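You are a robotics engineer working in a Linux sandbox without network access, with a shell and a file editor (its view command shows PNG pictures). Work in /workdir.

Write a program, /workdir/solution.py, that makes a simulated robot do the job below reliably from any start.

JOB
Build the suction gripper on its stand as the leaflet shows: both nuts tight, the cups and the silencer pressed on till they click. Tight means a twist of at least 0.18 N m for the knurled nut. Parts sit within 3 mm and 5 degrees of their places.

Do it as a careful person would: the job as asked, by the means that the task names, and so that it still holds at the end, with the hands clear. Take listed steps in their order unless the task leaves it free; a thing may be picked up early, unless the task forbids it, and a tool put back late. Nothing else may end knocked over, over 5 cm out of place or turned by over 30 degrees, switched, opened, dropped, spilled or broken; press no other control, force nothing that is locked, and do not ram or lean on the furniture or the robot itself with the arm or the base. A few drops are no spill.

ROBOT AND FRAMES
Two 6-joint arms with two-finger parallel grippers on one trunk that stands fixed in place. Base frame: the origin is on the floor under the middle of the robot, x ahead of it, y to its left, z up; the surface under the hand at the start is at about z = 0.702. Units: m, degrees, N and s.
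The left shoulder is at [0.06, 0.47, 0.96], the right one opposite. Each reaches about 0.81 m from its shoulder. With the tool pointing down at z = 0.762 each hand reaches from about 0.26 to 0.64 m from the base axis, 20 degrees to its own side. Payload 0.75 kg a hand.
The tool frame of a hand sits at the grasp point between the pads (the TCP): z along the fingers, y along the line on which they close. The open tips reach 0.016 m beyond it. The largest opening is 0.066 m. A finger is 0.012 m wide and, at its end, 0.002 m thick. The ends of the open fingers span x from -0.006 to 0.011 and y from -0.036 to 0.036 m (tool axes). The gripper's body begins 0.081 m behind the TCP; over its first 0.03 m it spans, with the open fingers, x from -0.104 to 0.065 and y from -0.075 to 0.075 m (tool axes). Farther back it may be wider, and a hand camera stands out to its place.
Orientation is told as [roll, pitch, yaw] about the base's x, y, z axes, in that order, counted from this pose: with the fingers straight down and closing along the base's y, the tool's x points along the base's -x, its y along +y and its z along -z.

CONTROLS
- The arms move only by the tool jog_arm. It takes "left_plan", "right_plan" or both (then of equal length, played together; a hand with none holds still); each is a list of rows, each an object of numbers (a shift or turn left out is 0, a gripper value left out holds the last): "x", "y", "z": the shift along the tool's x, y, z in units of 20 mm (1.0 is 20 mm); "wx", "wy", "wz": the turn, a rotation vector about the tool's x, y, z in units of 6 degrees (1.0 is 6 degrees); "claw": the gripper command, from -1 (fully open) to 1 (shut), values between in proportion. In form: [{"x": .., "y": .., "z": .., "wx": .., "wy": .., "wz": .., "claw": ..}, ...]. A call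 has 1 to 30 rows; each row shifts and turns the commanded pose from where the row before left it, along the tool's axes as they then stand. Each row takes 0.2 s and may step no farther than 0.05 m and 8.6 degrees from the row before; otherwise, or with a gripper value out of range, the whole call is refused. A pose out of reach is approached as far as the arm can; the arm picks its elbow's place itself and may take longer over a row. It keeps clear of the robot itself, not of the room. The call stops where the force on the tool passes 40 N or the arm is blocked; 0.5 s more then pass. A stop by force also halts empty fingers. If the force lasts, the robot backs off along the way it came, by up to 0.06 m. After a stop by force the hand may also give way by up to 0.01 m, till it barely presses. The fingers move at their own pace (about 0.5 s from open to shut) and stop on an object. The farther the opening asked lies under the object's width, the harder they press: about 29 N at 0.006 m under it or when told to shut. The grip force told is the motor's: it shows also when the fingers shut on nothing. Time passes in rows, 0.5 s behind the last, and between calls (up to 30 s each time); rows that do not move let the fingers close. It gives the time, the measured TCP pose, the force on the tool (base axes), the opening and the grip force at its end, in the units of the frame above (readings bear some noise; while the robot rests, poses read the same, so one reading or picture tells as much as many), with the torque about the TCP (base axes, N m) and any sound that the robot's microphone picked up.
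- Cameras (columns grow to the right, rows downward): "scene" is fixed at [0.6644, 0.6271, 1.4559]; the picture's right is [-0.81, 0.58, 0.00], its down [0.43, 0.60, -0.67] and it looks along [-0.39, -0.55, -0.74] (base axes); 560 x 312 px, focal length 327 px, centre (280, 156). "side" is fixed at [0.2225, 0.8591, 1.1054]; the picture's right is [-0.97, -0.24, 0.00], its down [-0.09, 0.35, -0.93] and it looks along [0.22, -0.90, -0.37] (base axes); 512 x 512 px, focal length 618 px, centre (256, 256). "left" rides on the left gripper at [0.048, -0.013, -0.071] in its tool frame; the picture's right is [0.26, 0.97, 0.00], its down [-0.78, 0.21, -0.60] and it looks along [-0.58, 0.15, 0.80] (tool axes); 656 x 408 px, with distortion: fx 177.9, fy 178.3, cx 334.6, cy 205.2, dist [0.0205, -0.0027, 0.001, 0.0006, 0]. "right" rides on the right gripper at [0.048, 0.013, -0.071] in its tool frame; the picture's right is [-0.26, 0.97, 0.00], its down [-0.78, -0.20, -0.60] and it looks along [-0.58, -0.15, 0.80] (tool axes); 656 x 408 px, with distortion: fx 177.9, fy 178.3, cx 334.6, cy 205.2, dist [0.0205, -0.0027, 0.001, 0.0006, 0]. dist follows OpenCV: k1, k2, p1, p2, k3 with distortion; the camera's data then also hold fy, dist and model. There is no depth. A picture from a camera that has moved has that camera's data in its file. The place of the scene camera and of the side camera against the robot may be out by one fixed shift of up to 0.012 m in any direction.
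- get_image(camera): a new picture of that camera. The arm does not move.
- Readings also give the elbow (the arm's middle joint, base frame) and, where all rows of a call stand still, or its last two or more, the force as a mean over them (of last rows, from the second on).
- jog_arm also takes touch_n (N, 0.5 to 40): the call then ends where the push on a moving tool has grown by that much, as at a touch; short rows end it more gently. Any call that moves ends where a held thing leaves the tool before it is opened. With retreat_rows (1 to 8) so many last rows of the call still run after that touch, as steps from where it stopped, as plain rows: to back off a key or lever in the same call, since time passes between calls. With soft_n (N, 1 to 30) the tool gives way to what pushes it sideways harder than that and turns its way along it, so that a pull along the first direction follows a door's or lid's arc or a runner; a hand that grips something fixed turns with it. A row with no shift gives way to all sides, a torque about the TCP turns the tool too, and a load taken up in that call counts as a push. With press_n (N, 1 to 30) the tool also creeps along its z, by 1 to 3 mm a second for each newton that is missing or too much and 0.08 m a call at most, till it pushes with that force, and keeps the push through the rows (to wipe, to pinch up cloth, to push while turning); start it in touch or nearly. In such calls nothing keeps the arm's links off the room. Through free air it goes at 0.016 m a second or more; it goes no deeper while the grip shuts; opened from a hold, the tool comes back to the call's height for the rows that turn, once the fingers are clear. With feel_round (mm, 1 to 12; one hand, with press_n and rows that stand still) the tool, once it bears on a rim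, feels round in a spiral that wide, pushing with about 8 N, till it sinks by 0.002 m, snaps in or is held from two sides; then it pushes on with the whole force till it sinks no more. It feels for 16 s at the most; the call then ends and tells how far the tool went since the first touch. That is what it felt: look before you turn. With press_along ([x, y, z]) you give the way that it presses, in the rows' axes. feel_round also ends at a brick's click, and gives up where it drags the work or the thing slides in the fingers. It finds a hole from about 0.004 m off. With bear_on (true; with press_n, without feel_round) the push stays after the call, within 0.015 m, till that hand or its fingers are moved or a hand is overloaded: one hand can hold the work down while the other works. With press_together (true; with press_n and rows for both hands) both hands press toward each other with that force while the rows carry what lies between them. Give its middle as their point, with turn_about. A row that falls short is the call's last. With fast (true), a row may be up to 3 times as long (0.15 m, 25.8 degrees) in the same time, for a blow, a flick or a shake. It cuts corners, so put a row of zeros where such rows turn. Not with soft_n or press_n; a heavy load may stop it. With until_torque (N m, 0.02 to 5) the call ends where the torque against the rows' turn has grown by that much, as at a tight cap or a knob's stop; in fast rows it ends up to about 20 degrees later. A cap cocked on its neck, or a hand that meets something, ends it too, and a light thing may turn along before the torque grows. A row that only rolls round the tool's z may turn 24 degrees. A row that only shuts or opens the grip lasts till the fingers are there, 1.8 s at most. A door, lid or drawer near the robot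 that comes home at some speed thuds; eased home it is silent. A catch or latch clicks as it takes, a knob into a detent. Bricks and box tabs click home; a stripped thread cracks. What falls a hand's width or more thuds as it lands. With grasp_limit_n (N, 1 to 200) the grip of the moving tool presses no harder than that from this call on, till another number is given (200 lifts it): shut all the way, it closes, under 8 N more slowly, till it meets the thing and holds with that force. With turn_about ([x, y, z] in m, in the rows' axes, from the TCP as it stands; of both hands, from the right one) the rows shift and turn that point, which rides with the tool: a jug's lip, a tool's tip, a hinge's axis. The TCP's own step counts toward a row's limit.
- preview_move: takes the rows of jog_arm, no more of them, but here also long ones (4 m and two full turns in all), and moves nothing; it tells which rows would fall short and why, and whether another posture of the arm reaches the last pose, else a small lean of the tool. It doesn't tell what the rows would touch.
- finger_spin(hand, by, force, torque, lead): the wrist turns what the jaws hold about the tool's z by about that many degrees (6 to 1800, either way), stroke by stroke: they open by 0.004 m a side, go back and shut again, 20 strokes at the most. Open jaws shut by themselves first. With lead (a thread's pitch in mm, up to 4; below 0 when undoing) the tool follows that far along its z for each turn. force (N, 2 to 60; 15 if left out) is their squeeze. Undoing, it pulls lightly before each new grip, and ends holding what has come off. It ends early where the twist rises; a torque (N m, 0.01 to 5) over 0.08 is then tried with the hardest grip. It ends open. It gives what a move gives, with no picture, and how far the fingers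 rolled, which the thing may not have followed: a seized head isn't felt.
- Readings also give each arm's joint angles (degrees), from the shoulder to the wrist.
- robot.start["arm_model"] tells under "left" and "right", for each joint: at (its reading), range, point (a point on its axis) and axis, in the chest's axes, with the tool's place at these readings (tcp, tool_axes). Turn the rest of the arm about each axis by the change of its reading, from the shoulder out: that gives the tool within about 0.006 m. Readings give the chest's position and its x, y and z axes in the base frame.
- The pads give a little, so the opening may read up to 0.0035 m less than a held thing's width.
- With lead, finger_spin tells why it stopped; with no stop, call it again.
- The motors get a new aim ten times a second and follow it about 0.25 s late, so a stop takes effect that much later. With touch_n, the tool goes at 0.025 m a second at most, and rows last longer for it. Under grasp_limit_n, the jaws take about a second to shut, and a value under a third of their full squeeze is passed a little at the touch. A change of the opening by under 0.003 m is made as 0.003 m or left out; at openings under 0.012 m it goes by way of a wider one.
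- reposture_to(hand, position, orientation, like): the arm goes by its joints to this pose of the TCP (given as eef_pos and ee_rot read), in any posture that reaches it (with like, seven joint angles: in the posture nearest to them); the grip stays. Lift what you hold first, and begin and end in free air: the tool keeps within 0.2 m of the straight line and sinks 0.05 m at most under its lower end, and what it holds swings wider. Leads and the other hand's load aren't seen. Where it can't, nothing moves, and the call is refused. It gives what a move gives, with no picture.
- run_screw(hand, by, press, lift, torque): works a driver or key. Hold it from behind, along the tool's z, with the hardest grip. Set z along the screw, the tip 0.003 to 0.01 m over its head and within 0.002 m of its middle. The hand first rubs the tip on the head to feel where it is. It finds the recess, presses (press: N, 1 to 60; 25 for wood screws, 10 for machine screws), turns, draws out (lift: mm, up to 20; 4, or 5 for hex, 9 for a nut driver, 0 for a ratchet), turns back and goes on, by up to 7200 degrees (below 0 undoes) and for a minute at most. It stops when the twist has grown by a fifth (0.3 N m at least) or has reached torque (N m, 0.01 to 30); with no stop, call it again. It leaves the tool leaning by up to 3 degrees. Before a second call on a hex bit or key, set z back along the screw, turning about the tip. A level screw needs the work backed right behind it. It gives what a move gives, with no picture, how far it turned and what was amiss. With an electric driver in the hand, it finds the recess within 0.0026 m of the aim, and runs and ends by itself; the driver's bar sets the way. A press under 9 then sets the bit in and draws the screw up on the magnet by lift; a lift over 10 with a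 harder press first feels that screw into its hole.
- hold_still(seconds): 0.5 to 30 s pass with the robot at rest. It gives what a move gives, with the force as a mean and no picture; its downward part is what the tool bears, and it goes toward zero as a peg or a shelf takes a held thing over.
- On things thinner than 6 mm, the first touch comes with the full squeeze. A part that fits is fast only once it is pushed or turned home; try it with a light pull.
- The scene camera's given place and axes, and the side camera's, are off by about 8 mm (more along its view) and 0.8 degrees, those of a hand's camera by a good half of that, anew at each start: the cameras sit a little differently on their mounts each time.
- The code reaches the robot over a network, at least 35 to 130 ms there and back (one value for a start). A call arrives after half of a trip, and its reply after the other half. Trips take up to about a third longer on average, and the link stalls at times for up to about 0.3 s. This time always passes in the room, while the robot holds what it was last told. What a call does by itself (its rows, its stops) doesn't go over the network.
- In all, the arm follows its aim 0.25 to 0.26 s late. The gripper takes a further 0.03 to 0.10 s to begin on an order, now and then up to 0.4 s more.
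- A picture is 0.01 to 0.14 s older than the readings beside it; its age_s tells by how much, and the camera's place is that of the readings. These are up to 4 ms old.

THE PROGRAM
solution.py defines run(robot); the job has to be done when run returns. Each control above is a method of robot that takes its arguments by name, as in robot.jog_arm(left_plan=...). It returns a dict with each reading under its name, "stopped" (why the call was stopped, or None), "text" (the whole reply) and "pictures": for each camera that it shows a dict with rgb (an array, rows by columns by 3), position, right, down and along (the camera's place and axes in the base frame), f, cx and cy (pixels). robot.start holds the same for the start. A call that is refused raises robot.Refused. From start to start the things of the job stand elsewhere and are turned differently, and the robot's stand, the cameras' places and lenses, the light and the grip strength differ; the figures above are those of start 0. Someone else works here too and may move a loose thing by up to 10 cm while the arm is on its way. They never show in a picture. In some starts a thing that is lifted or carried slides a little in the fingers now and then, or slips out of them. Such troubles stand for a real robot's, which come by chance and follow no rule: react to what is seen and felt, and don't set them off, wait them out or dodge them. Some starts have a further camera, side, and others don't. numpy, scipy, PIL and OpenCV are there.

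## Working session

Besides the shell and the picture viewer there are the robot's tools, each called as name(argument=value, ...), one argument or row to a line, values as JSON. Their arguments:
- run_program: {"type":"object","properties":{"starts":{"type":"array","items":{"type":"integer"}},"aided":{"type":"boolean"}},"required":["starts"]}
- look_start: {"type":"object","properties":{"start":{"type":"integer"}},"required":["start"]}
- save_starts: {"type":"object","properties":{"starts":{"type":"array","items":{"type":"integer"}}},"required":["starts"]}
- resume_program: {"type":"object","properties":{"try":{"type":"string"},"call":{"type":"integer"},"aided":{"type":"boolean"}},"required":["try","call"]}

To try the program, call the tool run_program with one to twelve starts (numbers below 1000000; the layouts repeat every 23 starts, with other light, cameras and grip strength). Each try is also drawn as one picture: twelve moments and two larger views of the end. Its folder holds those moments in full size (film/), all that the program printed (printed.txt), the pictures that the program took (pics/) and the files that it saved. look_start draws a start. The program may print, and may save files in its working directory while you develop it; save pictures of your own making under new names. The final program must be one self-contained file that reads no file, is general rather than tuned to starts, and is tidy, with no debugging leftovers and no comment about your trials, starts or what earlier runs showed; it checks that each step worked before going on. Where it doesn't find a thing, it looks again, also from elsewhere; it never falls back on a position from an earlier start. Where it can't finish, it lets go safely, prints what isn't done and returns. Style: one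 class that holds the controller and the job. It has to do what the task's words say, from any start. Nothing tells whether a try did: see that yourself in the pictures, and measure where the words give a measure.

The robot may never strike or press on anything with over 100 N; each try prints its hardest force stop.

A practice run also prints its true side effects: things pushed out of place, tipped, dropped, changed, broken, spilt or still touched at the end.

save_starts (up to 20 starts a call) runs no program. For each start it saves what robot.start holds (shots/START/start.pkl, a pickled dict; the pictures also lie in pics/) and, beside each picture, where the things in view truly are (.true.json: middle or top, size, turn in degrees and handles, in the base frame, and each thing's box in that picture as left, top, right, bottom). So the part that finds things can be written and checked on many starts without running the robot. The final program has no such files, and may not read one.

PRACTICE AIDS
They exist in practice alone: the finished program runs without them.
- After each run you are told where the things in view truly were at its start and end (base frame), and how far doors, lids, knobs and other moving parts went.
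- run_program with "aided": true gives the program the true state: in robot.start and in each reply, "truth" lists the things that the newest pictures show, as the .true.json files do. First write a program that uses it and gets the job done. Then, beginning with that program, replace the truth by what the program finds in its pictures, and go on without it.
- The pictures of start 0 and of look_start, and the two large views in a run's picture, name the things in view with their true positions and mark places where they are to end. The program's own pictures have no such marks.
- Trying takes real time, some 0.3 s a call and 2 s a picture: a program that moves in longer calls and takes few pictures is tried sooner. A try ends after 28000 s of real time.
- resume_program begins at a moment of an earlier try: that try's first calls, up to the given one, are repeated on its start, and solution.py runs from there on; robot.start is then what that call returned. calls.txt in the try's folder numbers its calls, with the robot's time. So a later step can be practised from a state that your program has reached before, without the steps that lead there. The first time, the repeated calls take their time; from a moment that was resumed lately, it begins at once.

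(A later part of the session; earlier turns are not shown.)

```bash
cd /workdir; cat src/f_control.py
```

```text
class GripperBuilder:
    """Tracks both arms and all parts from the hand cameras, and builds the gripper."""

    def __init__(self, robot):
        self.robot, self.cov, self.rng, self.floor = robot, np.zeros((0, 0)), np.random.default_rng(0), TABLE + 0.08
        self.arms = [self.make_arm(name, side) for name, side in (('left', 1), ('right', -1))]
        self.seats = [Record(kind=kind, offset=frame(None, np.array(place) * MM), entry=entry * MM, thing=None,
                             proud=0.0, done=False)
                      for kind, place, entry in STEPS]
        self.things = [Record(kind=kind, shape=SHAPES[kind], T=np.eye(4), holder=None, seat=None, lost=True,
                              sure=False, failures=0, slots=self.allot(spread(5, 5)))
                       for kind in (*FIXTURES, *(seat.kind for seat in self.seats))]
        self.stand, self.leaflet, self.manifold = (self.of(kind)[0] for kind in ('stand', 'leaflet', 'manifold'))
        self.current, self.trouble, self.snapped = None, None, False
        self.deadline = robot.start['time_s'] + MOST_SECONDS
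        self.read(robot.start)
        for arm in self.arms:
            arm.command = arm.q.copy()
            arm.nominal = arm.mount = inverse(arm.reading) @ camera_pose(robot.start['pictures'][arm.name])

    # ------------------------------------------------------------ what is known, and how well

    def allot(self, cov):
        """Gives six new places in the joint covariance of arms, cameras and things."""
        slots = len(self.cov) + np.arange(6)
        self.cov = np.pad(self.cov, (0, 6))
        self.cov[np.ix_(slots, slots)] = cov
        return slots

    def make_arm(self, name, side):
        start = self.robot.start
        return Record(name=name, side=side, held=None, q=None, claw=-1.0, ajar=WIDEST, parked=False,
                      offset=np.zeros(6), play=np.zeros(6), sag=np.zeros(6),
                      shoulder=np.add(start['chest position'], start['arm_model'][name]['point'][1]),
                      offset_slots=self.allot(np.diag(np.radians([1.2, 0.6, 0.6, 2.5, 2.0, 3.5]) ** 2)),
                      play_slots=self.allot(PLAY), mount_slots=self.allot(spread(4, 0.4)))

    def read(self, reply):
        self.reply = reply
        self.hear(reply)
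        for arm in self.arms:
            roll, pitch, yaw = np.radians(reply[arm.name + '_ee_rot'])
            R = spin(2, yaw) @ spin(1, pitch) @ spin(0, roll) @ DOWNWARD
            arm.width = reply[arm.name + '_grip_width']
            self.note(arm, frame(R, reply[arm.name + '_eef_pos']))

    def hear(self, reply):
        self.snapped |= any(line.startswith('heard') and ('snap' in line or 'click' in line)
                            for line in reply['text'].split('\n'))
        return reply

    def note(self, arm, reading):
        """Takes in a reading of a tool's pose; the farther the arm went, the less its play is known."""
        q = joint_angles(arm.shoulder, reading)
        keep = 1.0 if arm.q is None else np.exp(-norm(q - arm.q) / (40 * DEG))
        arm.q, arm.reading, arm.play = q, reading, arm.play * keep
        self.cov[arm.play_slots] *= keep
        self.cov[:, arm.play_slots] *= keep
        self.cov[np.ix_(arm.play_slots, arm.play_slots)] += PLAY * (1 - keep ** 2)

    def tool(self, arm):
        """Where the tool truly is."""
        return linkage(arm.shoulder, arm.q + arm.offset + arm.play).T

    def joints(self, arm, T):
        """The joint readings at which the tool is truly at a pose."""
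        return joint_angles(arm.shoulder, T) - arm.offset - arm.play

    def of(self, *kinds):
        """The things of some kinds that are not yet built in."""
        return [thing for thing in self.things if thing.kind in kinds and thing.seat is None]

    def seat_pose(self, seat):
        if seat.kind != 'manifold' and self.manifold.seat:
            return self.manifold.T @ seat.offset
        return self.stand.T @ self.seats[0].offset @ (np.eye(4) if seat.kind == 'manifold' else seat.offset)

    def where(self, thing):
        if thing.seat and thing is not self.manifold:
            return shifted(self.seat_pose(thing.seat), UP * thing.seat.proud)
        return thing.T if thing.holder is None else self.tool(thing.holder) @ thing.T

    def squashed(self, arm):
        return arm.held.kind in CUPS and arm.width < arm.held.grasp.width - 4 * MM

    def drawn(self, thing):
        """A thing's pose, with the squash that a cup gets between the fingers."""
        if thing.holder is None or not self.squashed(thing.holder):
            return self.where(thing)
        squash = thing.holder.width / (thing.grasp.width - 1.7 * MM)
        return self.tool(thing.holder) @ np.diag([1, squash, 1, 1]) @ thing.T

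    def middle(self, thing):
        return apply(self.where(thing), thing.shape.centre)

    def bodies(self, *but):
        return [(t.shape, self.where(t)) for t in self.things if not t.lost and all(t is not b for b in but)]

    def obstacles(self, *but):
        return self.bodies(*but) + [(SHAPES['robot'], np.eye(4))]

    def doubt(self, thing, cov):
        self.cov[np.ix_(thing.slots, thing.slots)] += cov

    def reset(self, thing, T, cov, parent=None):
        """Starts a thing's estimate afresh, tied to that of a parent if it sits on one."""
        thing.T, thing.lost = T, False
        self.cov[thing.slots] = self.cov[:, thing.slots] = 0
        if parent is not None:
            carry = lever(np.eye(3), self.middle(thing) - self.middle(parent))
            self.cov[thing.slots] = carry @ self.cov[parent.slots]
            self.cov[:, thing.slots] = self.cov[:, parent.slots] @ carry.T
        self.doubt(thing, cov)

    def sensitivity(self, arm, thing, centre):
        """How each error moves a thing (or with None, the fingers) against an arm's camera."""
        H, tool = np.zeros((6, len(self.cov))), self.tool(arm)
        H[:, arm.mount_slots] = -lever(tool[:3, :3], centre - apply(tool, arm.mount[:3, 3]))
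        if thing is not None:
            H[:, thing.slots] = lever(np.eye(3) if thing.holder is None else self.tool(thing.holder)[:3, :3], np.zeros(3))
            for carrier, sign in ((arm, -1), (thing.holder, 1)):
                if carrier is not None:
                    J = sign * jacobian(carrier.shoulder, carrier.q + carrier.offset, centre)
                    H[:, carrier.offset_slots] += J
                    H[:, carrier.play_slots] += J
        return H

    def absorb(self, H, prior, found):
        """Spreads what a fit has found over everything that is estimated."""
        gain = self.cov @ H.T @ np.linalg.inv(prior)
        self.cov -= gain @ (prior - found.cov) @ gain.T
        self.cov = (self.cov + self.cov.T) / 2
        change = gain @ found.step
        for arm in self.arms:
            arm.offset += change[arm.offset_slots]
            arm.play += change[arm.play_slots]
            arm.mount = twist(change[arm.mount_slots], arm.mount[:3, 3]) @ arm.mount
        for thing in self.things:
            thing.T = twist(change[thing.slots], apply(thing.T, thing.shape.centre)) @ thing.T

    # ------------------------------------------------------------ looking

    def snap(self, arm, picture=None):
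        picture = picture or self.hear(self.robot.get_image(camera=arm.name))['pictures'][arm.name]
        self.note(arm, camera_pose(picture) @ inverse(arm.nominal))
        view = make_view(picture, None)
        view.arm, view.reading, view.width = arm, arm.reading, arm.width
        return self.aim(view)

    def aim(self, view):
        """Gives a view the best estimate of its camera's pose, for the reading noted last."""
        arm = view.arm
        view.T = self.tool(arm) @ arm.mount
        view.blinds = [(s, inverse(arm.mount) @ T) for s, T in fingers(view.width)]
        return view

    def track(self, view, thing):
        """Fits a thing (the manifold with all that is on it) in a view; if it is there, that improves all estimates."""
        group = [t for t in self.things if t is thing or (thing is self.manifold and t.seat)]
        centre = self.middle(thing)
        H = self.sensitivity(view.arm, thing, centre)
        prior = H @ self.cov @ H.T + spread(0.15, 0.1)
        found = fit(view, [(t.shape, self.drawn(t)) for t in group], self.bodies(*group), centre, prior)
        good = (found.count >= 20 and found.merit > (0.25 if found.share >= 0.62 else 0.45) * found.count
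                and found.share >= 0.48 and found.step @ np.linalg.solve(prior + spread(0.2, 0.2), found.step) < 40)
        if found.edges or thing.holder: print('      %s%s %.2f/%d q%.2f' % (thing.kind, '' if good else ' BAD', found.share, found.count, found.merit / max(found.count, 1)), np.round(found.step * SC, 1))  #DEV
        if good:
            self.absorb(H, prior, found)
            self.aim(view)
        return good

    def calibrate(self, view):
        """Finds how a camera sits on its mount from the fingers in its picture."""
        arm, tool = view.arm, self.tool(view.arm)
        H = self.sensitivity(arm, None, view.T[:3, 3])
        prior = H @ self.cov @ H.T + spread(0.1, 0.05)
        view.blinds = []
        found = fit(view, [(s, tool @ T) for s, T in fingers(arm.width)], [], view.T[:3, 3], prior)
        if found.share > 0.75:
            self.absorb(H, prior, found)
        self.aim(view)
        return found.share > 0.75

    # ------------------------------------------------------------ moving

    def jog(self, arm, commands, **options):
        """Sends joint commands as rows, up to thirty a call; tells whether all of them ran."""
        speed = 3 if options.get('fast') else 1
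        commands = [q for a, b in zip([arm.command, *commands], commands)
                    for q in steps_between(arm.shoulder, a, b, 0.048 * speed, 8.4 * DEG * speed)]
        for first in range(0, len(commands), 30):
            path = linkage(arm.shoulder, np.array([arm.command, *commands[first:first + 30]])).T
            rows = [dict(row_between(A, B), claw=arm.claw) for A, B in zip(path, path[1:])]
            self.read(self.robot.jog_arm(**{arm.name + '_plan': rows}, **options))
            halted = self.reply['stopped'] or 'out of reach' in self.reply['text']
            arm.command = arm.q.copy() if halted else np.array(commands[first:first + 30][-1])
            if arm.held and (arm.width < 5 * MM or 'left the tool' in (self.reply['stopped'] or '')):
                self.drop(arm).lost = True
                raise RuntimeError('a part slipped out of the fingers')
            if halted:
                return False
        return True

    def drop(self, arm):
        """Notes that a hand no longer holds its part, and gives that part."""
        thing, T = arm.held, self.where(arm.held)
        arm.held, thing.holder, thing.sure = None, None, False
        self.reset(thing, T, spread(2.5, 3))
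        return thing

    def slack(self, arm):
        """How far each joint's command leads it within its friction."""
        return np.clip(arm.command - arm.q - arm.sag, -DEAD_BAND, DEAD_BAND)

    def commands(self, arm, waypoints, *pace):
        """The rows of joint commands that take the readings through waypoints, and the slack they end with."""
        here, last, slack, rows = arm.q, arm.command, self.slack(arm), []
        for q in waypoints:
            slack += (np.sign(q - here) * DEAD_BAND - slack) * np.clip(np.abs(q - here) / (0.08 * DEG) - 0.3, 0, 1)
            rows += steps_between(arm.shoulder, last, q + arm.sag + slack, *pace)
            here, last = q, rows[-1]
        return rows, slack

    def follow(self, arm, waypoints, pace=0.04, free=True):
        """Takes the joint readings through waypoints; in free air, learns how far the joints sag."""
        rows, slack = self.commands(arm, waypoints, pace)
        done = self.jog(arm, rows)
        if free:
            if not done:
                raise RuntimeError('the arm was stopped on its way')
            trust = np.where(DEAD_BAND > 0, np.abs(slack) > 0.9 * DEAD_BAND, 0.4)
            arm.sag = np.clip(arm.sag + trust * (arm.command - arm.q - slack - arm.sag), -2.5 * DEG, 2.5 * DEG)
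        return done

    def line(self, arm, goal, pace=0.02, free=True):
        """Moves the tool straight to a pose."""
        start = self.tool(arm)
        step = difference(goal, start)
        count = int(max(norm(step[:3]) / min(pace, 0.02), norm(step[3:]) / (7 * DEG))) + 1
        poses = np.array([twist(step * k / count, start[:3, 3]) @ start for k in range(1, count + 1)])
        return self.follow(arm, self.joints(arm, poses), pace * 2, free)

    def correction(self, arm, goal, point):
        """The joint readings that best bring a point of the tool to a near pose, without turning stiff joints back."""
        motion = goal @ inverse(self.tool(arm))
        weights = 1 / np.array([0.3 * MM, 0.3 * MM, 0.8 * MM, 0.7 * DEG, 0.7 * DEG, 0.5 * DEG])
        miss = weights * np.r_[apply(motion, point) - point, rotvec(motion[:3, :3])]
        J = weights[:, None] * jacobian(arm.shoulder, arm.q + arm.offset, point)
        leaning, options = self.slack(arm)[:3] / DEAD_BAND[:3], []
        for used in product((0, 1), repeat=3):
            step = np.linalg.lstsq(J * (*used, 1, 1, 1), miss, rcond=1e-6)[0]
            options.append((norm(J @ step - miss) ** 2 + (3.5 - 3 * np.sign(step[:3]) * leaning) @ used, step))
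        return arm.q + min(options, key=lambda option: option[0])[1]

    def nudge(self, arm, step, pace=0.004):
        """Adds to the joint commands as they stand."""
        return self.jog(arm, steps_between(arm.shoulder, arm.command, arm.command + step, pace))

    def grip(self, arm, opening, **options):
        arm.claw = float(np.clip(1 - 2 * opening / WIDEST, -1, 1))
        self.jog(arm, [arm.command], **options)
```

```bash
cd /workdir; cat src/h_find.py src/i_plan.py
```

```text
    # ------------------------------------------------------------ finding things

    def look(self, arm):
        """Takes a picture and tracks the held part and the large, well-known things in it."""
        view = self.snap(arm)
        if arm.held:
            self.doubt(arm.held, spread(np.array([0.3, 0.05, 0.3]), np.array([0.2, 1, 0.2])))
            view.held = self.track(view, arm.held)
            if not view.held:
                self.doubt(arm.held, spread(np.array([5, 0.5, 5]), np.array([1.5, 10, 1.5])))
                view.held = self.track(view, arm.held)
        for thing in [self.manifold, *self.of('keeper'), *([] if self.manifold.seat else [self.stand])]:
            if not thing.lost and thing.holder is None and norm(self.middle(thing) - view.T[:3, 3]) < 0.35:
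                self.track(view, thing)
        return view

    def glance(self, point, back, sides=(), arms=None):
        """Looks at a point from close by, with a free line of sight and away from the sides already seen."""
        tilts, headings, backs = (a.ravel() for a in np.meshgrid(
            np.radians([-15, 0, 15, 30, 45]), np.arange(24) * 15 * DEG, back + np.array([0, 0.04, 0.09, 0.16])))
        poses = pointing(point, headings, tilts) @ frame(None, np.c_[0 * backs - 0.012, 0 * backs, -backs])
        around = [(s, T) for s, T in self.bodies() if distance(s, apply(inverse(T), point[None]))[0] > 0]
        best = None
        for arm in arms or self.arms:
            q = self.joints(arm, poses)
            able = np.flatnonzero(leeway(q) > 3 * DEG)
            able = able[clearance(poses[able], self.load(arm), self.obstacles(), floor=self.floor) > 0.008] if len(able) else able
            if len(able):
                eyes = apply(poses[able], arm.mount[None, :3, 3])[:, 0]
                costs = (np.abs(q[able] - arm.q) @ (1, 1, 1, 0.3, 0.3, 0.3) * 0.5 + 1.5 * arm.parked + 30 * backs[able]
                         + 2 * tilts[able] ** 2 + 6 * hidden(Record(T=frame(None, point)), eyes, around)
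                         + sum(4 * np.exp(-(norm(unit(eyes - point) - side) / 0.5) ** 2) for side in sides))
                if best is None or costs.min() < best[0]:
                    best = costs.min(), arm, poses[able[costs.argmin()]]
        if best is None:
            return []
        self.travel(*best[1:])
        return [self.look(best[1])]

    def circle(self, point, count=3, back=0.06, arms=None):
        """Views of a point from several sides."""
        views = []
        for _ in range(count):
            views += self.glance(point, back, [unit(view.T[:3, 3] - point) for view in views], arms)
        return views

    def best_plate(self, views, kinds, foot, others):
        """The kind and pose of the level plate that views show best."""
        best, s, plates = Record(merit=0.0, quality=0.0), SHAPES[kinds[0]], [body for body in others if body[0].blocks]
        for view in views:
            guesses = [T for T in plate_guesses(view, s, foot, 12) if self.on_table(apply(T, s.points), 0.01).all()
                       and clearance(T[None], np.r_[s.centre, 0][None], plates, floor=0)[0] > 0.015]
            guesses = [(fit(view, [(s, T)], others, apply(T, s.centre), flat(5, 2, 3)), T) for T in guesses[:4]]
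            for guess, T in sorted(guesses, key=lambda pair: -pair[0].merit)[:1]:
                T, centre = guess.motion @ T, apply(T, s.centre)
                some = sorted(views, key=lambda other: norm(other.T[:3, 3] - centre) * (other is not view))[:5]
                for kind in kinds if guess.merit > 20 else ():
                    found = fit_views(some, SHAPES[kind], shifted(T, UP * (foot - T[2, 3])), flat(4, 2, 2), others)
                    found.merit *= np.exp(-((found.T[2, 3] - foot) / (5 * MM)) ** 2)
                    print('    plate', kind, 'q %.2f m %.0f' % (found.quality, found.merit), found.T[:3, 3] * 1e3)  #DEV
                    if found.merit > best.merit:
                        best, best.kind = found, kind
            if best.quality > 0.55 and best.merit > 250:
                break
        return best if best.quality > 0.45 and best.merit > 70 else None

    def on_table(self, points, slack=0.0):
        """Which points lie over the table and not behind the leaflet."""
        across, behind = apply(inverse(self.leaflet.T), points)[:, :2].T
        return ((np.abs(points[:, 0] - self.stand.T[0, 3]) < 0.205 + slack) & (np.abs(points[:, 1]) < 0.62)
                & ((np.abs(across) > 0.21) | (behind < slack)))

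    def take_bearings(self):
        """Calibrates the hand cameras on the fingers, finds the stand and the leaflet, and calibrates the arms."""
        views = [self.snap(arm, self.robot.start['pictures'][arm.name]) for arm in self.arms]
        for view in views:
            self.calibrate(view)
            self.grip(view.arm, 0.04)
            self.calibrate(self.snap(view.arm))
            self.grip(view.arm, WIDEST)
        for arm, x, y in product(self.arms[::-1], (0.44, 0.38, 0.48), (0.05, 0.13)):
            pose = pointing((x, arm.side * y, 0.93), 0, 15 * DEG)
            if self.stand.lost and leeway(self.joints(arm, pose)) > 2 * DEG:
                self.travel(arm, pose)
                views.append(self.snap(arm))
                self.find_stand(views[-1])
        if self.stand.lost:
            raise RuntimeError('the stand was not found')
        self.reset(self.leaflet, self.stand.T @ frame(None, (0, 0.11, 0)), flat(8, 1, 2))
        for arm in self.arms[::-1]:
            views += self.circle(apply(self.stand.T, (-0.02 * arm.side, 0, 0.03)), 4, 0.1, [arm])
        self.review(views, [])
        trials = [fit_views(views, self.leaflet.shape, self.stand.T @ frame(None, (x, 0.12, 0)),
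                            flat(np.array([8, 15]), 0.5, 1.5), []) for x in np.arange(-0.06, 0.08, 0.03)]
        self.leaflet.T = max(trials, key=lambda found: found.merit).T
        print('  stand', self.stand.T[:3, 3] * 1e3, 'leaflet', (inverse(self.stand.T) @ self.leaflet.T)[:3, 3] * 1e3, [int(t.merit) for t in trials], [a.offset / DEG for a in self.arms])  #DEV
        return views

    def find_stand(self, view):
        stand, finds = self.stand, []
        for stand.T in plate_guesses(view, stand.shape, TABLE):
            self.reset(stand, stand.T, flat(4, 0.3, 2))
            H = self.sensitivity(view.arm, stand, self.middle(stand))
            found = fit(view, [(stand.shape, stand.T)], [], self.middle(stand), H @ self.cov @ H.T + spread(0.15, 0.1))
            finds.append((found, stand.T))
        print('  stand?', [(round(f.share, 2), f.count, int(f.merit)) for f, _ in finds])  #DEV
        found, T = max(finds, key=lambda pair: pair[0].merit)
        self.reset(stand, T, flat(12, 0.3, 4))
        stand.lost = not (found.merit > 90 and found.share > 0.72 and self.track(view, stand))

    def review(self, views, things):
        """Goes through earlier views again with the present calibration, and tracks things in them."""
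        for view in views:
            self.note(view.arm, view.reading)
            self.aim(view)
            for thing in things:
                if norm(self.middle(thing) - view.T[:3, 3]) < 0.3:
                    self.track(view, thing)
        self.read(self.reply)

    def sweep(self):
        """Views of the whole table."""
        x, views = self.stand.T[0, 3], []
        for arm in sorted(self.arms, key=lambda arm: arm.parked):
            for k, y in enumerate(np.arange(0.03, 0.55, 0.115) * arm.side):
                spots = np.array([(x + ahead, y, TABLE) for ahead in (-0.13, -0.02, 0.09)[::(-1) ** k]])
                for spot in spots[self.on_table(spots, -0.03)]:
                    views += self.glance(spot, 0.11, [unit(view.T[:3, 3] - spot) for view in views[-1:]], [arm])
        return views

    def take_stock(self, views, kinds):
        """Drops the loose things that views should show but don't, then looks for them and for missing kinds."""
        for thing in self.of('rack', 'board', *GRASPS):
            others = self.bodies(thing)
            some = [] if thing.lost or thing.holder else showing(views, self.middle(thing), others, 0.25)[:3]
            if len(some) > 1 and fit_views(some, thing.shape, thing.T, spread(2, 3), others).quality < 0.2:
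                print('  GONE', thing.kind, self.middle(thing) * 1e3)  #DEV
                thing.lost, kinds = True, [*kinds, thing.kind]
        self.find_plates(views, kinds)
        for view in views:
            view.blind = covered(view, [(s, view.T @ T) for s, T in view.blinds])
        for kind in (*HUES, *RINGS):
            if kind in kinds:
                self.find_parts(views, kind)

    def find_plates(self, views, wanted):
        near = sorted(views, key=lambda view: view.T[2, 3])
        for kinds, foot in ((('manifold',), 0), (('keeper',), 0.014), (('keeper',), 0), *[(('rack', 'board'), 0)] * 2):
            missing = {thing.kind: thing for thing in self.of(*kinds) if thing.lost and thing.kind in wanted}
            found = missing and self.best_plate(near, list(missing), TABLE + foot, self.bodies())
            if found:
                thing, thing.sure = missing[found.kind], True
                self.reset(thing, found.T, flat(4, 1.5, 1.5))
                if found.kind in PLATES:
                    self.review(views, [thing])
                if foot and self.of('feet')[0].lost:
                    self.reset(self.of('feet')[0], shifted(thing.T, -UP * foot), spread(2, 1))
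                print('  found', thing.kind, self.middle(thing) * 1e3, np.arctan2(thing.T[1, 0], thing.T[0, 0]) / DEG)  #DEV

    def find_parts(self, views, kind):
        """Tries the places where views agree on a hint, and looks closer where the answer is doubtful."""
        missing = [thing for thing in self.of(kind) if thing.lost]
        if not missing:
            return
        grid = np.stack(np.meshgrid(np.arange(0.15, 0.8, 0.004), np.arange(-0.62, 0.62, 0.004), TABLE), -1).reshape(-1, 3)
        places = grid[self.on_table(grid)][:, None] + np.outer([8, 17, 27, 38, 50, 64, 80], UP) * MM
        gaps, scores = np.ones(places.shape[:2]), None
        for s, T in self.bodies():
            near = norm(places - apply(T, s.centre)) < s.radius + 0.03
            gaps[near] = np.minimum(gaps[near], distance(s, apply(inverse(T), places[near])))
        free = (gaps > 2 * MM) & ((places[..., 2] < TABLE + 0.055) | (gaps < 0.025))
        for _ in range(len(missing) + (10 if kind in RINGS else 4)):
            bodies = self.bodies()
            scores = hints(views, kind, places, bodies) if scores is None else scores
            at = np.unravel_index((scores * free).argmax(), free.shape)
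            if not missing or not (scores * free)[at] > 0.03:
                break
            free &= norm((places - places[at]) * (1, 1, 0.6)) > 0.015
            some = showing(views, places[at] + 4 * MM * UP, [body for body in bodies if body[0].blocks], 0.35)[:4]
            found = identify(some, kind, places[at], bodies) if some else Record(quality=0.0)
            close = len(showing(some, places[at] + 4 * MM * UP, [], 0.16)) > 1
            if some: print('    %s hint %.2f' % (kind, scores[at]), places[at] * 1e3, len(some), close, 'q %.2f m %.0f' % (found.quality, found.merit), apply(found.T, SHAPES[kind].centre) * 1e3, 'tilt %.0f' % (np.arccos(found.T[2, 2]) / DEG))  #DEV
            if not close and 0.2 < found.quality and (found.quality < 0.6 or len(some) < 3):
                point, close = apply(found.T, SHAPES[kind].centre), True
                found = identify(self.circle(point) + some[:1], kind, point, self.bodies())
                print('      closer q %.2f m %.0f' % (found.quality, found.merit), apply(found.T, SHAPES[kind].centre) * 1e3, 'tilt %.0f' % (np.arccos(found.T[2, 2]) / DEG))  #DEV
            if found.quality > (0.6 if kind == 'spacer' else 0.45):
                thing, scores = missing.pop(0), None
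                thing.sure = close or found.T[2, 2] > 0.99
                self.reset(thing, found.T, spread(2, 4))
                print('  found', kind, self.middle(thing) * 1e3, 'axis', found.T[:3, 2], 'q %.2f' % found.quality)  #DEV

    def seek(self, thing):
        """Finds a part anew: where it was last, then round about, then all over the table."""
        place = self.middle(thing)
        place[2] = min(place[2], TABLE + 0.03 + 0.03 * (norm(place[:2] - self.stand.T[:2, 3]) < 0.12))
        thing.lost = True
        ring = place + np.array([(x, y, 0) for x, y in ((-0.07, 0.07), (0.05, 0.07), (0.05, -0.07), (-0.07, -0.07))])
        views = []
        for stage in range(0 if self.on_table(place[None], 0.05)[0] else 2, 3):
            if thing.lost:
                print('  seek', thing.kind, 'stage', stage, place * 1e3)  #DEV
                views += (self.circle(place) if stage == 0 else self.sweep() if stage == 2 else
                          [view for spot in ring for view in self.glance(spot, 0.09)])
                self.take_stock(views, [thing.kind])
        if thing.lost:
            raise RuntimeError(f'a part ({thing.kind}) was not found')

    # ------------------------------------------------------------ planning

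    def grasp_costs(self, arm, kind, poses, grasps, bodies, lenient=0):
        """What it costs an arm to hold a part, for each of its poses, grasps and symmetries; lenient cuts the margins."""
        T = poses[:, None, None] @ SYMMETRIES[kind] @ np.array([grasp.T for grasp in grasps])[:, None]
        costs = np.full(T.shape[:3], np.inf)
        at = np.array(np.nonzero((T[..., 2, 2] < (-0.4 if lenient else -0.49)) & (np.abs(T[..., 2, 1]) < 0.6)))
        tools = T[tuple(at)]
        behind = tools @ frame(None, (0, 0, -0.045))
        room = np.min([leeway(self.joints(arm, P)) for P in (tools, behind, shifted(tools, UP * 0.055))], axis=0)
        room -= 0 if lenient else 0.7 * DEG
        widths = np.array([grasp.width for grasp in grasps])[at[1]]
        for width in np.unique(widths):
            keep, gaps = np.flatnonzero((widths == width) & (room > 0)), 0.02
            for P, opening in ((tools, width + 8 * MM), (tools, width - 2 * MM), (behind, width + 8 * MM)):
                if len(keep):
                    gaps = np.minimum(gaps, clearance(P[keep], hand_points(opening), bodies, 0.012) + 1.5 * MM * lenient)
                    keep, gaps = keep[gaps > 0], gaps[gaps > 0]
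            tilts = np.arccos(np.clip(-tools[keep, 2, 2], -1, 1))
            costs[tuple(at[:, keep])] = 4 * MM / (gaps + MM) + 24 * (room[keep] / DEG + 1) ** -1.5 + tilts ** 2 + tilts ** 6
        return costs

    def seat_costs(self, arm, seat, grasps, bodies, lenient=0):
        """The same at a seat, for each grasp and symmetry; a nut needs room to be turned."""
        pose = self.seat_pose(seat)
        costs = self.grasp_costs(arm, seat.kind, pose[None], grasps, bodies, lenient)[0]
        if seat.kind == 'nut':
            q = self.joints(arm, pose @ SYMMETRIES['nut'] @ np.array([grasp.T for grasp in grasps])[:, None]).reshape(-1, 2, 24, 6)
            costs = np.where(np.abs(q - np.roll(q, 1, axis=2)).max(3) < JERK, costs.reshape(-1, 2, 24), np.inf)
            costs = np.max([np.roll(costs, k, axis=2) for k in range(4)], axis=0).reshape(-1, 48)
        return costs + np.array([[grasp.cost] for grasp in grasps])

    def take_costs(self, arm, thing, bodies, lenient=0):
        """The same for a loose part; one that lies may also be taken askew, since it turns as the fingers shut."""
        pose = shifted(thing.T, UP * max(TABLE - apply(thing.T, thing.shape.points)[:, 2].min(), 0))
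        skews = SKEWS if abs(pose[2, 2]) < 0.3 and thing.kind not in RINGS else SKEWS[:1]
        poses = np.array([twist(np.r_[0, 0, 0, UP * skew], self.middle(thing)) @ pose for skew in skews])
        costs = self.grasp_costs(arm, thing.kind, poses, GRASPS[thing.kind], bodies, lenient)
        return np.hstack([cost + 7 * bool(skew) for cost, skew in zip(costs, skews)]) + [[grasp.toll] for grasp in GRASPS[thing.kind]]

    def stopovers(self, thing):
        """Free places and steady ways in which a part can be put down to be taken anew."""
        s, (x, y) = thing.shape, self.stand.T[:2, 3]
        bodies = self.obstacles(thing) + [(ROOM_OVER_STAND, self.stand.T)]
        spots = np.array([(x + ahead, side, TABLE + 0.008) for ahead in np.arange(-0.17, 0.12, 0.02)
                          for side in np.arange(-0.42, 0.43, 0.02)])
        if thing.kind in PLATES:
            poses = np.array([resting(s, R, spot) for spot in spots[np.abs(spots[:, 1]) < 0.25] for R in directions((0,), 1)])
            poses = (poses[:, None] @ np.array([twist(np.r_[0, 0, 0, UP * k * 15 * DEG], s.centre) for k in range(24)])).reshape(-1, 4, 4)
            corners = apply(poses, s.blocks[0].corners)
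            poses = poses[self.on_table(corners.reshape(-1, 3), 0.02).reshape(-1, 8).all(1)]
            gaps = clearance(poses, part_points(s, np.eye(4)), bodies[:-1], floor=0)
            return poses[gaps > min(0.012, max(0.004, gaps.max() - 0.004))]
        spots = spots[self.on_table(spots, -0.03)]
        gaps = clearance(frame(None, spots), np.zeros((1, 4)), bodies, 0.06, floor=0)
        merits = np.minimum(gaps, 0.205 - x + spots[:, 0]) - 0.08 * np.abs(spots[:, 1] - y / 2)
        chosen = []
        for k in np.argsort(-merits):
            if len(chosen) < 8 and gaps[k] > s.radius + 5 * MM and all(norm(spots[k] - spot) > 0.065 for spot in chosen):
                chosen.append(spots[k])
        turns = directions((LYING_TILTS[thing.kind],), 12) + directions((0,), 1)
        return np.array([resting(s, R, spot) for spot in chosen for R in turns]).reshape(-1, 4, 4)

    def route(self, thing, seat, aside=False, direct=False, lenient=0):
        """The cheapest way to get a part to a seat, by way of the table if need be (or, with aside, for sure).

        Gives the cost, and the first leg's arm, grasp, pose of taking and pose of leaving (None for the seat)."""
        kind, grasps, bodies, held = thing.kind, GRASPS[thing.kind], self.obstacles(thing), thing.holder is not None
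        noise = lambda costs: costs + self.rng.random(costs.shape) * min(thing.failures, 3)
        if held:
            arms, first = [thing.holder], [Record(**{**vars(thing.grasp), 'T': inverse(thing.T)})]
            takes = np.zeros((1, 1, 1))
        else:
            arms, first = self.arms, grasps
            takes = noise(np.array([self.take_costs(arm, thing, bodies, lenient) for arm in arms]))
        ends = noise(np.array([self.seat_costs(arm, seat, first, bodies, held + lenient) for arm in arms]))
        totals = takes.min(2) + ends.min(2) + (np.inf if aside else 0)
        a, g = np.unravel_index(totals.argmin(), totals.shape)
        best = Record(cost=totals[a, g], goal=None, turn=SYMMETRIES[kind][ends[a, g].argmin()])
        if direct:
            return min(best.cost, 8 + takes.min())
        stops = self.stopovers(thing) if best.cost > (12 if held else 7) and np.isfinite(takes).any() else []
        if held and lenient > 1:
            stops = np.array([*stops, thing.origin])
        if len(stops):
            lying = np.abs(stops[:, 2, 2]) < 0.5
            unsteady = 2.0 * lying * (kind in (*RINGS, 'stem')) + 2.0 * ~lying * (kind == 'silencer')
            later = bodies + [(STACK, self.stand.T)] * aside
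            holds = np.array([self.grasp_costs(arm, kind, stops, grasps, later, lenient) for arm in self.arms])
            legs = holds.min(3) + [grasp.toll for grasp in grasps]
            finals = np.array([self.seat_costs(arm, seat, grasps, bodies, lenient).min(1) for arm in self.arms])
            rest = 3 + unsteady + (legs + finals[:, None]).min((0, 2))
            rest = np.minimum(rest, 3 + unsteady + (legs + (legs + rest[:, None]).min(1)[:, None]).min((0, 2)))
            rest = np.minimum(rest, 60.0) if aside or held else rest
            holds = noise(self.grasp_costs(arms[0], kind, stops, first, bodies, 1 + lenient)[None] if held else holds)
            totals = takes.min(2)[:, None] + holds.min(3) + rest[:, None]
            if totals.min() < best.cost:
                a, p, g = np.unravel_index(totals.argmin(), totals.shape)
                best = Record(cost=totals.min(), goal=stops[p], turn=SYMMETRIES[kind][holds[a, p, g].argmin()])
        if np.isinf(best.cost) and lenient < 2:
            return self.route(thing, seat, aside, lenient=lenient + 1)
        skew, start = divmod(takes[a, g].argmin(), len(SYMMETRIES[kind]))
        best.thing, best.arm, best.grasp, best.start, best.skew = thing, arms[a], first[g], SYMMETRIES[kind][start], SKEWS[skew]
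        print('  route' + '!' * lenient, kind, 'held' if held else self.middle(thing) * 1e3, '%.1f' % best.cost, best.arm.name, 'skew %.0f' % (best.skew / DEG), 'endwise' if best.grasp.toll == 4 else 'toll %.1f' % best.grasp.toll, 'beta %.0f h %.0f' % (np.arctan2(best.grasp.T[:2, 2] @ -best.grasp.T[:2, 0] if held else best.grasp.T[0, 2], -best.grasp.T[2, 2]) / DEG, apply(best.grasp.T, best.grasp.pinch)[2] * 1e3), 'seat' if best.goal is None else (best.goal[:3, 3] * 1e3, best.goal[:3, 2]))  #DEV
        return best
```

```bash
cd /workdir; cat src/j_handle.py src/k_mount.py
```

```text
    # ------------------------------------------------------------ taking and putting down

    def opening(self, T, width, thing):
        """The widest of a few openings at which the fingers have room round a part."""
        openings = np.minimum(width + np.array([16, 12, 8]) * MM, WIDEST)
        gaps = np.array([clearance(T[None], hand_points(opening), self.obstacles(thing))[0] for opening in openings])
        return openings[np.argmax(gaps >= min(3 * MM, gaps.max() - 0.3 * MM))]

    def confirm(self, arm, thing):
        """Checks in a new picture that a loose part is where it is thought to be."""
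        view = self.look(arm)
        self.doubt(thing, flat(1, 0.5, 1) if thing.kind in PLATES else spread(1, 2))
        return self.track(view, thing)

    def take(self, leg):
        """Grasps a part and lifts it."""
        arm, thing, grasp = leg.arm, leg.thing, leg.grasp
        thing.origin = thing.T = thing.T @ leg.start

        def at(back):
            T = thing.T @ grasp.T
            return twist(np.r_[0, 0, 0, UP * leg.skew], apply(T, grasp.pinch)) @ T @ frame(None, (0, 0, -back))

        arm.ajar = self.opening(at(0), grasp.width + 6 * MM * bool(leg.skew), thing)
        self.grip(arm, arm.ajar)
        self.travel(arm, at(0.045))
        seen = self.confirm(arm, thing)
        if seen:
            self.settle(arm, at(0.026), 3 * MM)
            seen = self.confirm(arm, thing) or self.confirm(arm, thing)
        if not seen:
            thing.sure = False
            raise RuntimeError('a part is not where it was')
        self.settle(arm, at(0.024), 2.5 * MM)
        self.settle(arm, at(0), pace=0.006)
        miss = inverse(self.tool(arm)) @ at(0)
        self.grip(arm, 0, grasp_limit_n=CUP_GRIP if thing.kind in CUPS else 200)
        self.jog(arm, [arm.command] * 2)
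        print('  shut', thing.kind, 'miss', difference(miss, np.eye(4)) * SC, 'w %.1f' % (arm.width * 1e3), self.reply[arm.name + '_grip_force'])  #DEV
        thing.sure = False
        if not (0.4 * grasp.width if thing.kind in CUPS else grasp.width - 4.5 * MM) < arm.width < grasp.width + 2 * MM:
            raise RuntimeError('a grasp missed')
        slip = np.r_[apply(miss, grasp.pinch) - grasp.pinch, rotvec(miss[:3, :3])] * (1, 0, 1, 0, 1, 0)
        arm.held, thing.holder, thing.grasp, thing.unseen = thing, arm, grasp, 0
        self.reset(thing, twist(slip, grasp.pinch) @ inverse(grasp.T), spread(np.array([1, 0.25, 1]), np.array([0.7, 3, 0.7])))
        self.rise(arm, 0.024, 0.006)
        self.rise(arm, 0.026)
        self.see_held(arm)

    def see_held(self, arm):
        """Finds in a new picture how the part sits in the fingers; a setback if that has changed much."""
        thing, before = arm.held, arm.held.T
        view = self.look(arm)
        view = view if view.held else self.look(arm)
        for angle in np.radians([20, -20, 40, -40, 60, -60, 85, -85]):
            if not view.held:
                thing.T = twist(np.eye(6)[4] * angle, thing.grasp.pinch) @ before
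                view.held = self.track(view, thing)
        if not view.held:
            thing.T, thing.unseen = before, thing.unseen + 1
            raise RuntimeError('the part in the hand is not seen as it should be')
        if norm(apply(thing.T, thing.shape.centre) - apply(before, thing.shape.centre)) > 6 * MM or thing.T[:3, 2] @ before[:3, 2] < 0.985:
            raise RuntimeError('a part has moved in the fingers')

    def let_go(self, arm):
        """Opens the fingers a little and draws them back."""
        thing = self.drop(arm)
        self.grip(arm, self.opening(self.tool(arm), thing.grasp.width, thing))
        self.line(arm, self.tool(arm) @ frame(None, (0, 0, -0.045)), 0.012, free=False)
        return thing

    def put_down(self, arm, goal):
        thing = arm.held
        self.travel(arm, shifted(goal, UP * 0.04) @ inverse(thing.T), 0.02)
        if not thing.unseen:
            self.see_held(arm)
        self.line(arm, shifted(goal, UP * 0.008) @ inverse(thing.T), 0.012)
        self.look(arm)
        self.line(arm, shifted(goal, -UP * 0.0015) @ inverse(thing.T), 0.003, free=False)
        print('  put', thing.kind, difference(self.where(thing), goal) * SC)  #DEV
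        self.let_go(arm)
        thing.failures += 0.2
        thing.sure = self.confirm(arm, thing) and (thing.kind in PLATES or thing.T[2, 2] > 0.99)

    def carry(self, thing, seat, aside=False):
        """Takes a part one leg nearer to a seat, or with aside out of the way; tells whether there was a way."""
        if not thing.sure and thing.holder is None:
            self.seek(thing)
        leg = self.route(thing, seat, aside)
        if np.isinf(leg.cost):
            return False
        if thing.holder is None:
            self.take(leg)
            leg = self.route(thing, seat, aside)
            if np.isinf(leg.cost):
                raise RuntimeError('there is no place for the part as it is held')
        thing.T = thing.T @ inverse(leg.turn)
        if leg.goal is None:
            self.mount(leg.arm, seat)
        else:
            self.put_down(leg.arm, leg.goal)
        return True

    # ------------------------------------------------------------ fitting

    def gap(self, arm, seat):
        """The shift and turn by which the held part is off its seat."""
        return difference(self.where(arm.held), self.seat_pose(seat))

    def over(self, arm, seat, height, aside=(0, 0)):
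        """The tool pose that holds the part so high over its seat."""
        return shifted(self.seat_pose(seat), (*aside, height)) @ inverse(arm.held.T)

    def levers(self, arm):
        """Joint steps for the held part's foot: sideways by the wrist, which does not stick; down; and to push down."""
        J = jacobian(arm.shoulder, arm.q + arm.offset, self.where(arm.held)[:3, 3])
        weights = 1 / np.array([0.3 * MM, 0.3 * MM, 1, 2 * DEG, 2 * DEG, (0.4 if arm.held.kind in PLATES else 5) * DEG])
        wrist = np.r_[np.zeros((3, 2)), (np.linalg.pinv(J[:, 3:] * weights[:, None]) * weights)[:, :2]]
        down, lift = -np.linalg.solve(J, np.eye(6)[2]), J[2] @ wrist
        return Record(side=wrist + np.outer(down, lift), down=down, push=-J[2] / STIFFNESS, rising=unit(lift + 1e-6))

    def lower(self, arm, seat, height, aside=(0, 0)):
        """Lowers the held part to a height over its seat and a little more, checking by the readings."""
        q = self.correction(arm, self.over(arm, seat, height - 1.5 * MM, aside), self.where(arm.held)[:3, 3])
        self.follow(arm, [q], 0.005, free=False)
        for _ in range(3):
            above = self.gap(arm, seat)[2] - height
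            if above < 0.6 * MM:
                break
            self.nudge(arm, self.levers(arm).down * min(above + 1.5 * MM, 4 * MM))

    def rub(self, arm, seat, reach):
        """Sets the held part on its mate and, pressing lightly, sweeps it to and fro till past the middle."""
        slow = self.levers(arm).rising
        self.lower(arm, seat, seat.entry, -slow * reach)
        lever, start, fast = self.levers(arm), self.gap(arm, seat), slow[::-1] * (1, -1)
        print('   landed', start * SC - np.eye(6)[2] * seat.entry * 1e3, 'slow', slow, self.reply[arm.name + '_wrist_force'])  #DEV
        if start[2] > seat.entry - 2.5 * MM:
            along = np.arange(min(start[:2] @ slow, -0.7 * reach), reach, max(0.25 * MM, (reach - start[:2] @ slow) / 28))
            across = (reach + 0.5 * MM) * np.sin(np.arange(len(along)) * np.pi / 2)
            places = np.outer(along, slow) + np.outer(across, fast) - start[:2]
            self.jog(arm, arm.command + places @ lever.side.T + np.outer(np.linspace(0.5, 2, len(along)), lever.down) * MM)

    def sounds(self):
        return [line for line in self.reply['text'].split('\n') if not line.startswith(('left', 'right', 'chest', 'time', 'stops so far', 'taken')) and line]

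    def sink(self, arm, depth):
        """Takes the side load off the held part and aims it so much lower."""
        step = self.levers(arm).down * depth
        aim = arm.q + arm.sag + np.sign(step) * DEAD_BAND * (0, 1, 1, 0, 0, 0) + step
        return self.nudge(arm, aim - arm.command)

    def enter(self, arm, seat):
        """Brings the held part over its seat and feels it in."""
        clear = seat.entry + (0.019 if seat.kind == 'keeper' else 0.008)
        deep = {'nut': 2.2 * MM, 'keeper': 6 * MM}.get(seat.kind, 4.5 * MM)
        self.travel(arm, self.over(arm, seat, clear + 0.015), 0.02)
        self.see_held(arm)
        for attempt in range(6):
            self.settle(arm, self.over(arm, seat, clear), 3 * MM, 0.008)
            if seat.kind in CUPS and not self.squashed(arm):
                self.grip(arm, 0, grasp_limit_n=200)
            self.see_held(arm)
            print('   hover', self.gap(arm, seat) * SC, 'w %.1f' % (arm.width * 1e3))  #DEV
            self.rub(arm, seat, (2.0 + 0.4 * attempt) * MM)
            print('   RUB', seat.kind, attempt, self.gap(arm, seat) * SC - np.eye(6)[2] * seat.entry * 1e3, self.reply[arm.name + '_wrist_force'])  #DEV
            self.sink(arm, 6 * MM)
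            for _ in range(3):
                self.look(arm)
                gap = self.gap(arm, seat)
                print('   pushed', self.gap(arm, seat) * SC - np.eye(6)[2] * seat.entry * 1e3, self.reply[arm.name + '_wrist_force'], self.sounds())  #DEV
                if self.snapped or (seat.entry - gap[2] > deep and norm(gap[:2]) < 3.5 * MM):
                    return
                if seat.entry - gap[2] < 1.2 * MM or norm(gap[:2]) > 3.5 * MM:
                    break
                lever = self.levers(arm)
                self.nudge(arm, lever.down * 3 * MM - lever.side @ gap[:2])
            self.ease(arm)
            self.rise(arm, clear - gap[2], 0.006)
        raise RuntimeError('a part did not go in')

    def pushing(self, arm, force):
        """The joint commands at which the held part is pushed down with a force."""
        give = self.levers(arm).push * force
        return np.minimum(arm.q + arm.sag + give + np.clip(give, -DEAD_BAND, DEAD_BAND), HIGHEST + 0.8 * DEG)

    def withstands_pull(self, arm):
        height = self.tool(arm)[2, 3]
        self.nudge(arm, self.pushing(arm, -6.5) - arm.command)
        print('   pull', (self.tool(arm)[2, 3] - height) * 1e3, self.reply[arm.name + '_wrist_force'], self.sounds())  #DEV
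        return self.tool(arm)[2, 3] - height < 3 * MM

    def press(self, arm, seat):
        """Pushes the held part home, rocking it and pushing harder till it clicks or is found to be fast."""
        rocking = np.array([(np.cos(turn), np.sin(turn)) for turn in np.arange(7) * np.pi / 3] + [(0, 0)])
        for pushes in (((14, 1), (16, 2), (19, 3)), ((14, 2), (19, 2), (23, 3.5))):
            self.lower(arm, seat, 3 * MM)
            for force, radius in pushes:
                gap, side, rest = self.gap(arm, seat), self.levers(arm).side, arm.q + arm.sag
                if self.snapped or norm(gap[:2]) > 5 * MM or gap[2] < -4 * MM:
                    break
                aim = self.pushing(arm, force) - side @ gap[:2]
                self.jog(arm, [*steps_between(arm.shoulder, arm.command, aim, 0.005), *(aim + rocking @ side.T * radius * MM),
                               *steps_between(arm.shoulder, aim, rest, 0.012)])
                print('   press', force, radius, self.gap(arm, seat) * SC, self.reply[arm.name + '_wrist_force'], self.sounds())  #DEV
            if not self.snapped:
                self.look(arm)
                self.snapped = self.gap(arm, seat)[2] < 3 * MM and self.withstands_pull(arm)
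            if self.snapped:
                return
        self.rise(arm, seat.entry + 0.01, 0.005)
        raise RuntimeError('a part did not click')

    def ease(self, arm):
        """Takes the push off a hand."""
        self.nudge(arm, arm.q + arm.sag - arm.command, 0.008)

    def mount(self, arm, seat):
        """Fits the held part on its seat, lets go and checks that it sits there."""
        self.snapped = False
        self.enter(arm, seat)
        if seat.kind == 'nut':
            pose = shifted(self.seat_pose(seat), UP * (THREAD - 1.5 * MM))
            self.orbit(arm, pose, inverse(arm.held.T), 0, -45 * DEG)
            seat.proud = THREAD
        elif seat.kind in (*CUPS, 'silencer'):
            self.press(arm, seat)
        else:
            for _ in range(2):
                self.lower(arm, seat, 0)
                self.look(arm)
                print('   home', self.gap(arm, seat) * SC, self.reply[arm.name + '_wrist_force'], self.sounds())  #DEV
                if self.gap(arm, seat)[2] < 2.5 * MM:
                    break
        self.ease(arm)
        thing = self.let_go(arm)
        pose = shifted(self.seat_pose(seat), UP * seat.proud)
        if not (self.inspect(arm, thing, pose) or self.snapped):
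            raise RuntimeError('a part does not sit at its place')
        thing.seat, seat.thing, seat.done = seat, thing, seat.kind != 'nut'
        self.reset(thing, pose, flat(0.7, 0.5, 0.5), self.stand)

    def offset_seen(self, views, thing, pose, leave=2.5):
        """How far views show a part off a pose that it should have, or None where they do not show it."""
        found = fit_views(views, thing.shape, pose, spread(np.array([0.4, 0.4, leave]), 1), self.bodies(thing))
        print('  CHECK', thing.kind, 'q %.2f' % found.quality, difference(found.T, pose) * SC)  #DEV
        return found.T[:3, 3] - pose[:3, 3] if found.quality > 0.3 else None

    def inspect(self, arm, thing, pose):
        """Whether pictures show a part at a pose."""
        views = [self.look(arm)]
        for attempt in range(3):
            if attempt:
                centre = apply(pose, thing.shape.centre)
                views += self.glance(centre, 0.06, [UP, *[unit(view.T[:3, 3] - centre) for view in views]], [arm])
            offset = self.offset_seen(views[-2:], thing, pose)
            if offset is not None and norm(offset) < 2.5 * MM:
                return True
        return False

    # ------------------------------------------------------------ screwing

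    def window(self, arm, seat, grasp):
        """The turns about a nut, clockwise in steps of 15 degrees, through which a grasp can go in one stroke."""
        pose = self.seat_pose(seat)
        costs = self.grasp_costs(arm, 'nut', pose[None], [grasp], self.obstacles(seat.thing), 1)[0, 0, :24]
        q, runs = self.joints(arm, pose @ SYMMETRIES['nut'][:24] @ grasp.T), [[]]
        for first in range(24):
            run = []
            for k in range(first, first - 14, -1):
                if costs[k] > 9 or (run and np.abs(q[k] - q[k + 1]).max() > JERK):
                    break
                run.append(k)
                runs.append(list(run))
        merits = [4 * np.log(len(run) - 1) - 0.5 * costs[run].max() - 0.6 * grasp.cost if len(run) > 2 else -np.inf for run in runs]
        return Record(arm=arm, grasp=grasp, turns=np.array(runs[np.argmax(merits)]) * 15 * DEG, merit=max(merits))

    def orbit(self, arm, pose, grasp, first, last, sink=0.0, **options):
        """Takes the tool round a nut's axis from one turn to another, sinking so far on the way."""
        speed = 3 if options.get('fast') else 1
        shares = np.linspace(0, 1, int(abs(last - first) / (7.6 * DEG * speed)) + 2)[1:]
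        poses = pose @ frame(spin(2, first + (last - first) * shares), np.outer(shares, -UP * sink)) @ grasp
        return self.jog(arm, self.commands(arm, self.joints(arm, poses), 0.03 * speed, 8.4 * DEG * speed)[0], **options)

    def stroke(self, way, seat, angle, **options):
        """Grips a nut afresh and turns it, in the middle of the window; tells whether the twist stopped the hand."""
        arm, angle = way.arm, min(angle, np.ptp(way.turns))
        first = way.turns.mean() + angle / 2
        if abs(first - way.now) > 3 * DEG:
            self.orbit(arm, self.where(seat.thing), way.grasp.T, way.now, first)
        if way.turned - way.seen > 2 * np.pi:
            offset, way.seen = self.offset_seen([self.look(arm)], seat.thing, self.where(seat.thing), 1.5), way.turned
            seat.proud += 0 if offset is None else offset[2] / 2
        pose = self.where(seat.thing)
        self.settle(arm, pose @ frame(spin(2, first)) @ way.grasp.T, 1.6 * MM, 0.006)
        self.grip(arm, 0, grasp_limit_n=200)
        start, width = self.tool(arm), arm.width
        stopped = not self.orbit(arm, pose, way.grasp.T, first, first - angle, min(PITCH * angle / np.pi, seat.proud), **options)
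        turned = np.mod(-rotvec(self.tool(arm)[:3, :3] @ start[:3, :3].T)[2] + 0.5, 2 * np.pi) - 0.5
        print('   stroke %.0f/%.0f h %.1f w %.1f %.1f' % (turned / DEG, angle / DEG, seat.proud * 1e3, width * 1e3, arm.width * 1e3), options, (self.tool(arm) - pose @ frame(spin(2, first - turned)) @ way.grasp.T)[:3, 3] * 1e3, self.reply[arm.name + '_moment'][2], (self.reply['stopped'] or '')[8:48], true_nut(self, seat), self.sounds()[bool(stopped):])  #DEV
        self.grip(arm, arm.ajar)
        if abs(width - way.grasp.width) > 4 * MM:
            raise RuntimeError('the fingers missed a nut')
        way.now, way.turned = first - turned, way.turned + turned
        seat.proud = max(seat.proud - PITCH * turned / (2 * np.pi), 0)
        return stopped

    def tighten(self, way, seat):
        """Turns a nut till the fingers slip on it; tells whether it then withstands more than the twist asked for."""
        for _ in range(5):
            self.stroke(way, seat, SHORT_STROKE)
        tight = self.stroke(way, seat, SHORT_STROKE, until_torque=TIGHT)
        self.stroke(way, seat, SHORT_STROKE)
        return tight

    def screw(self, seat):
        """Runs a nut down its stud in long strokes, and tightens it."""
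        way = max((self.window(arm, seat, grasp) for arm in self.arms for grasp in TURNING_GRASPS),
                  key=lambda way: way.merit - 0.3 * way.arm.parked)
        if len(way.turns) < 3:
            raise RuntimeError('there is no room to turn a nut')
        arm, way.now, way.turned, way.seen, stalls = way.arm, way.turns[0], 0.0, 0.0, 0
        print('   window', arm.name, np.ptp(way.turns) / DEG, way.grasp.cost, self.reply[arm.name + '_grip_force'])  #DEV
        arm.ajar = way.grasp.width + 14 * MM
        self.grip(arm, arm.ajar)
        self.travel(arm, self.where(seat.thing) @ frame(spin(2, way.now)) @ way.grasp.T @ frame(None, (0, 0, -0.03)))
        self.look(arm)
        while not seat.done and stalls < 5 and way.turned < 9 * 2 * np.pi:
            if self.stroke(way, seat, 2 * np.pi, until_torque=SEATED):
                stalls += 1
                seat.done = seat.proud < 2 * MM and self.tighten(way, seat)
        probe(self, way, seat)  #DEV
        self.line(arm, self.tool(arm) @ frame(None, (0, 0, -0.045)), 0.012, free=False)
        if not seat.done:
            raise RuntimeError('a nut did not get tight')
        seat.proud = 0.0
```

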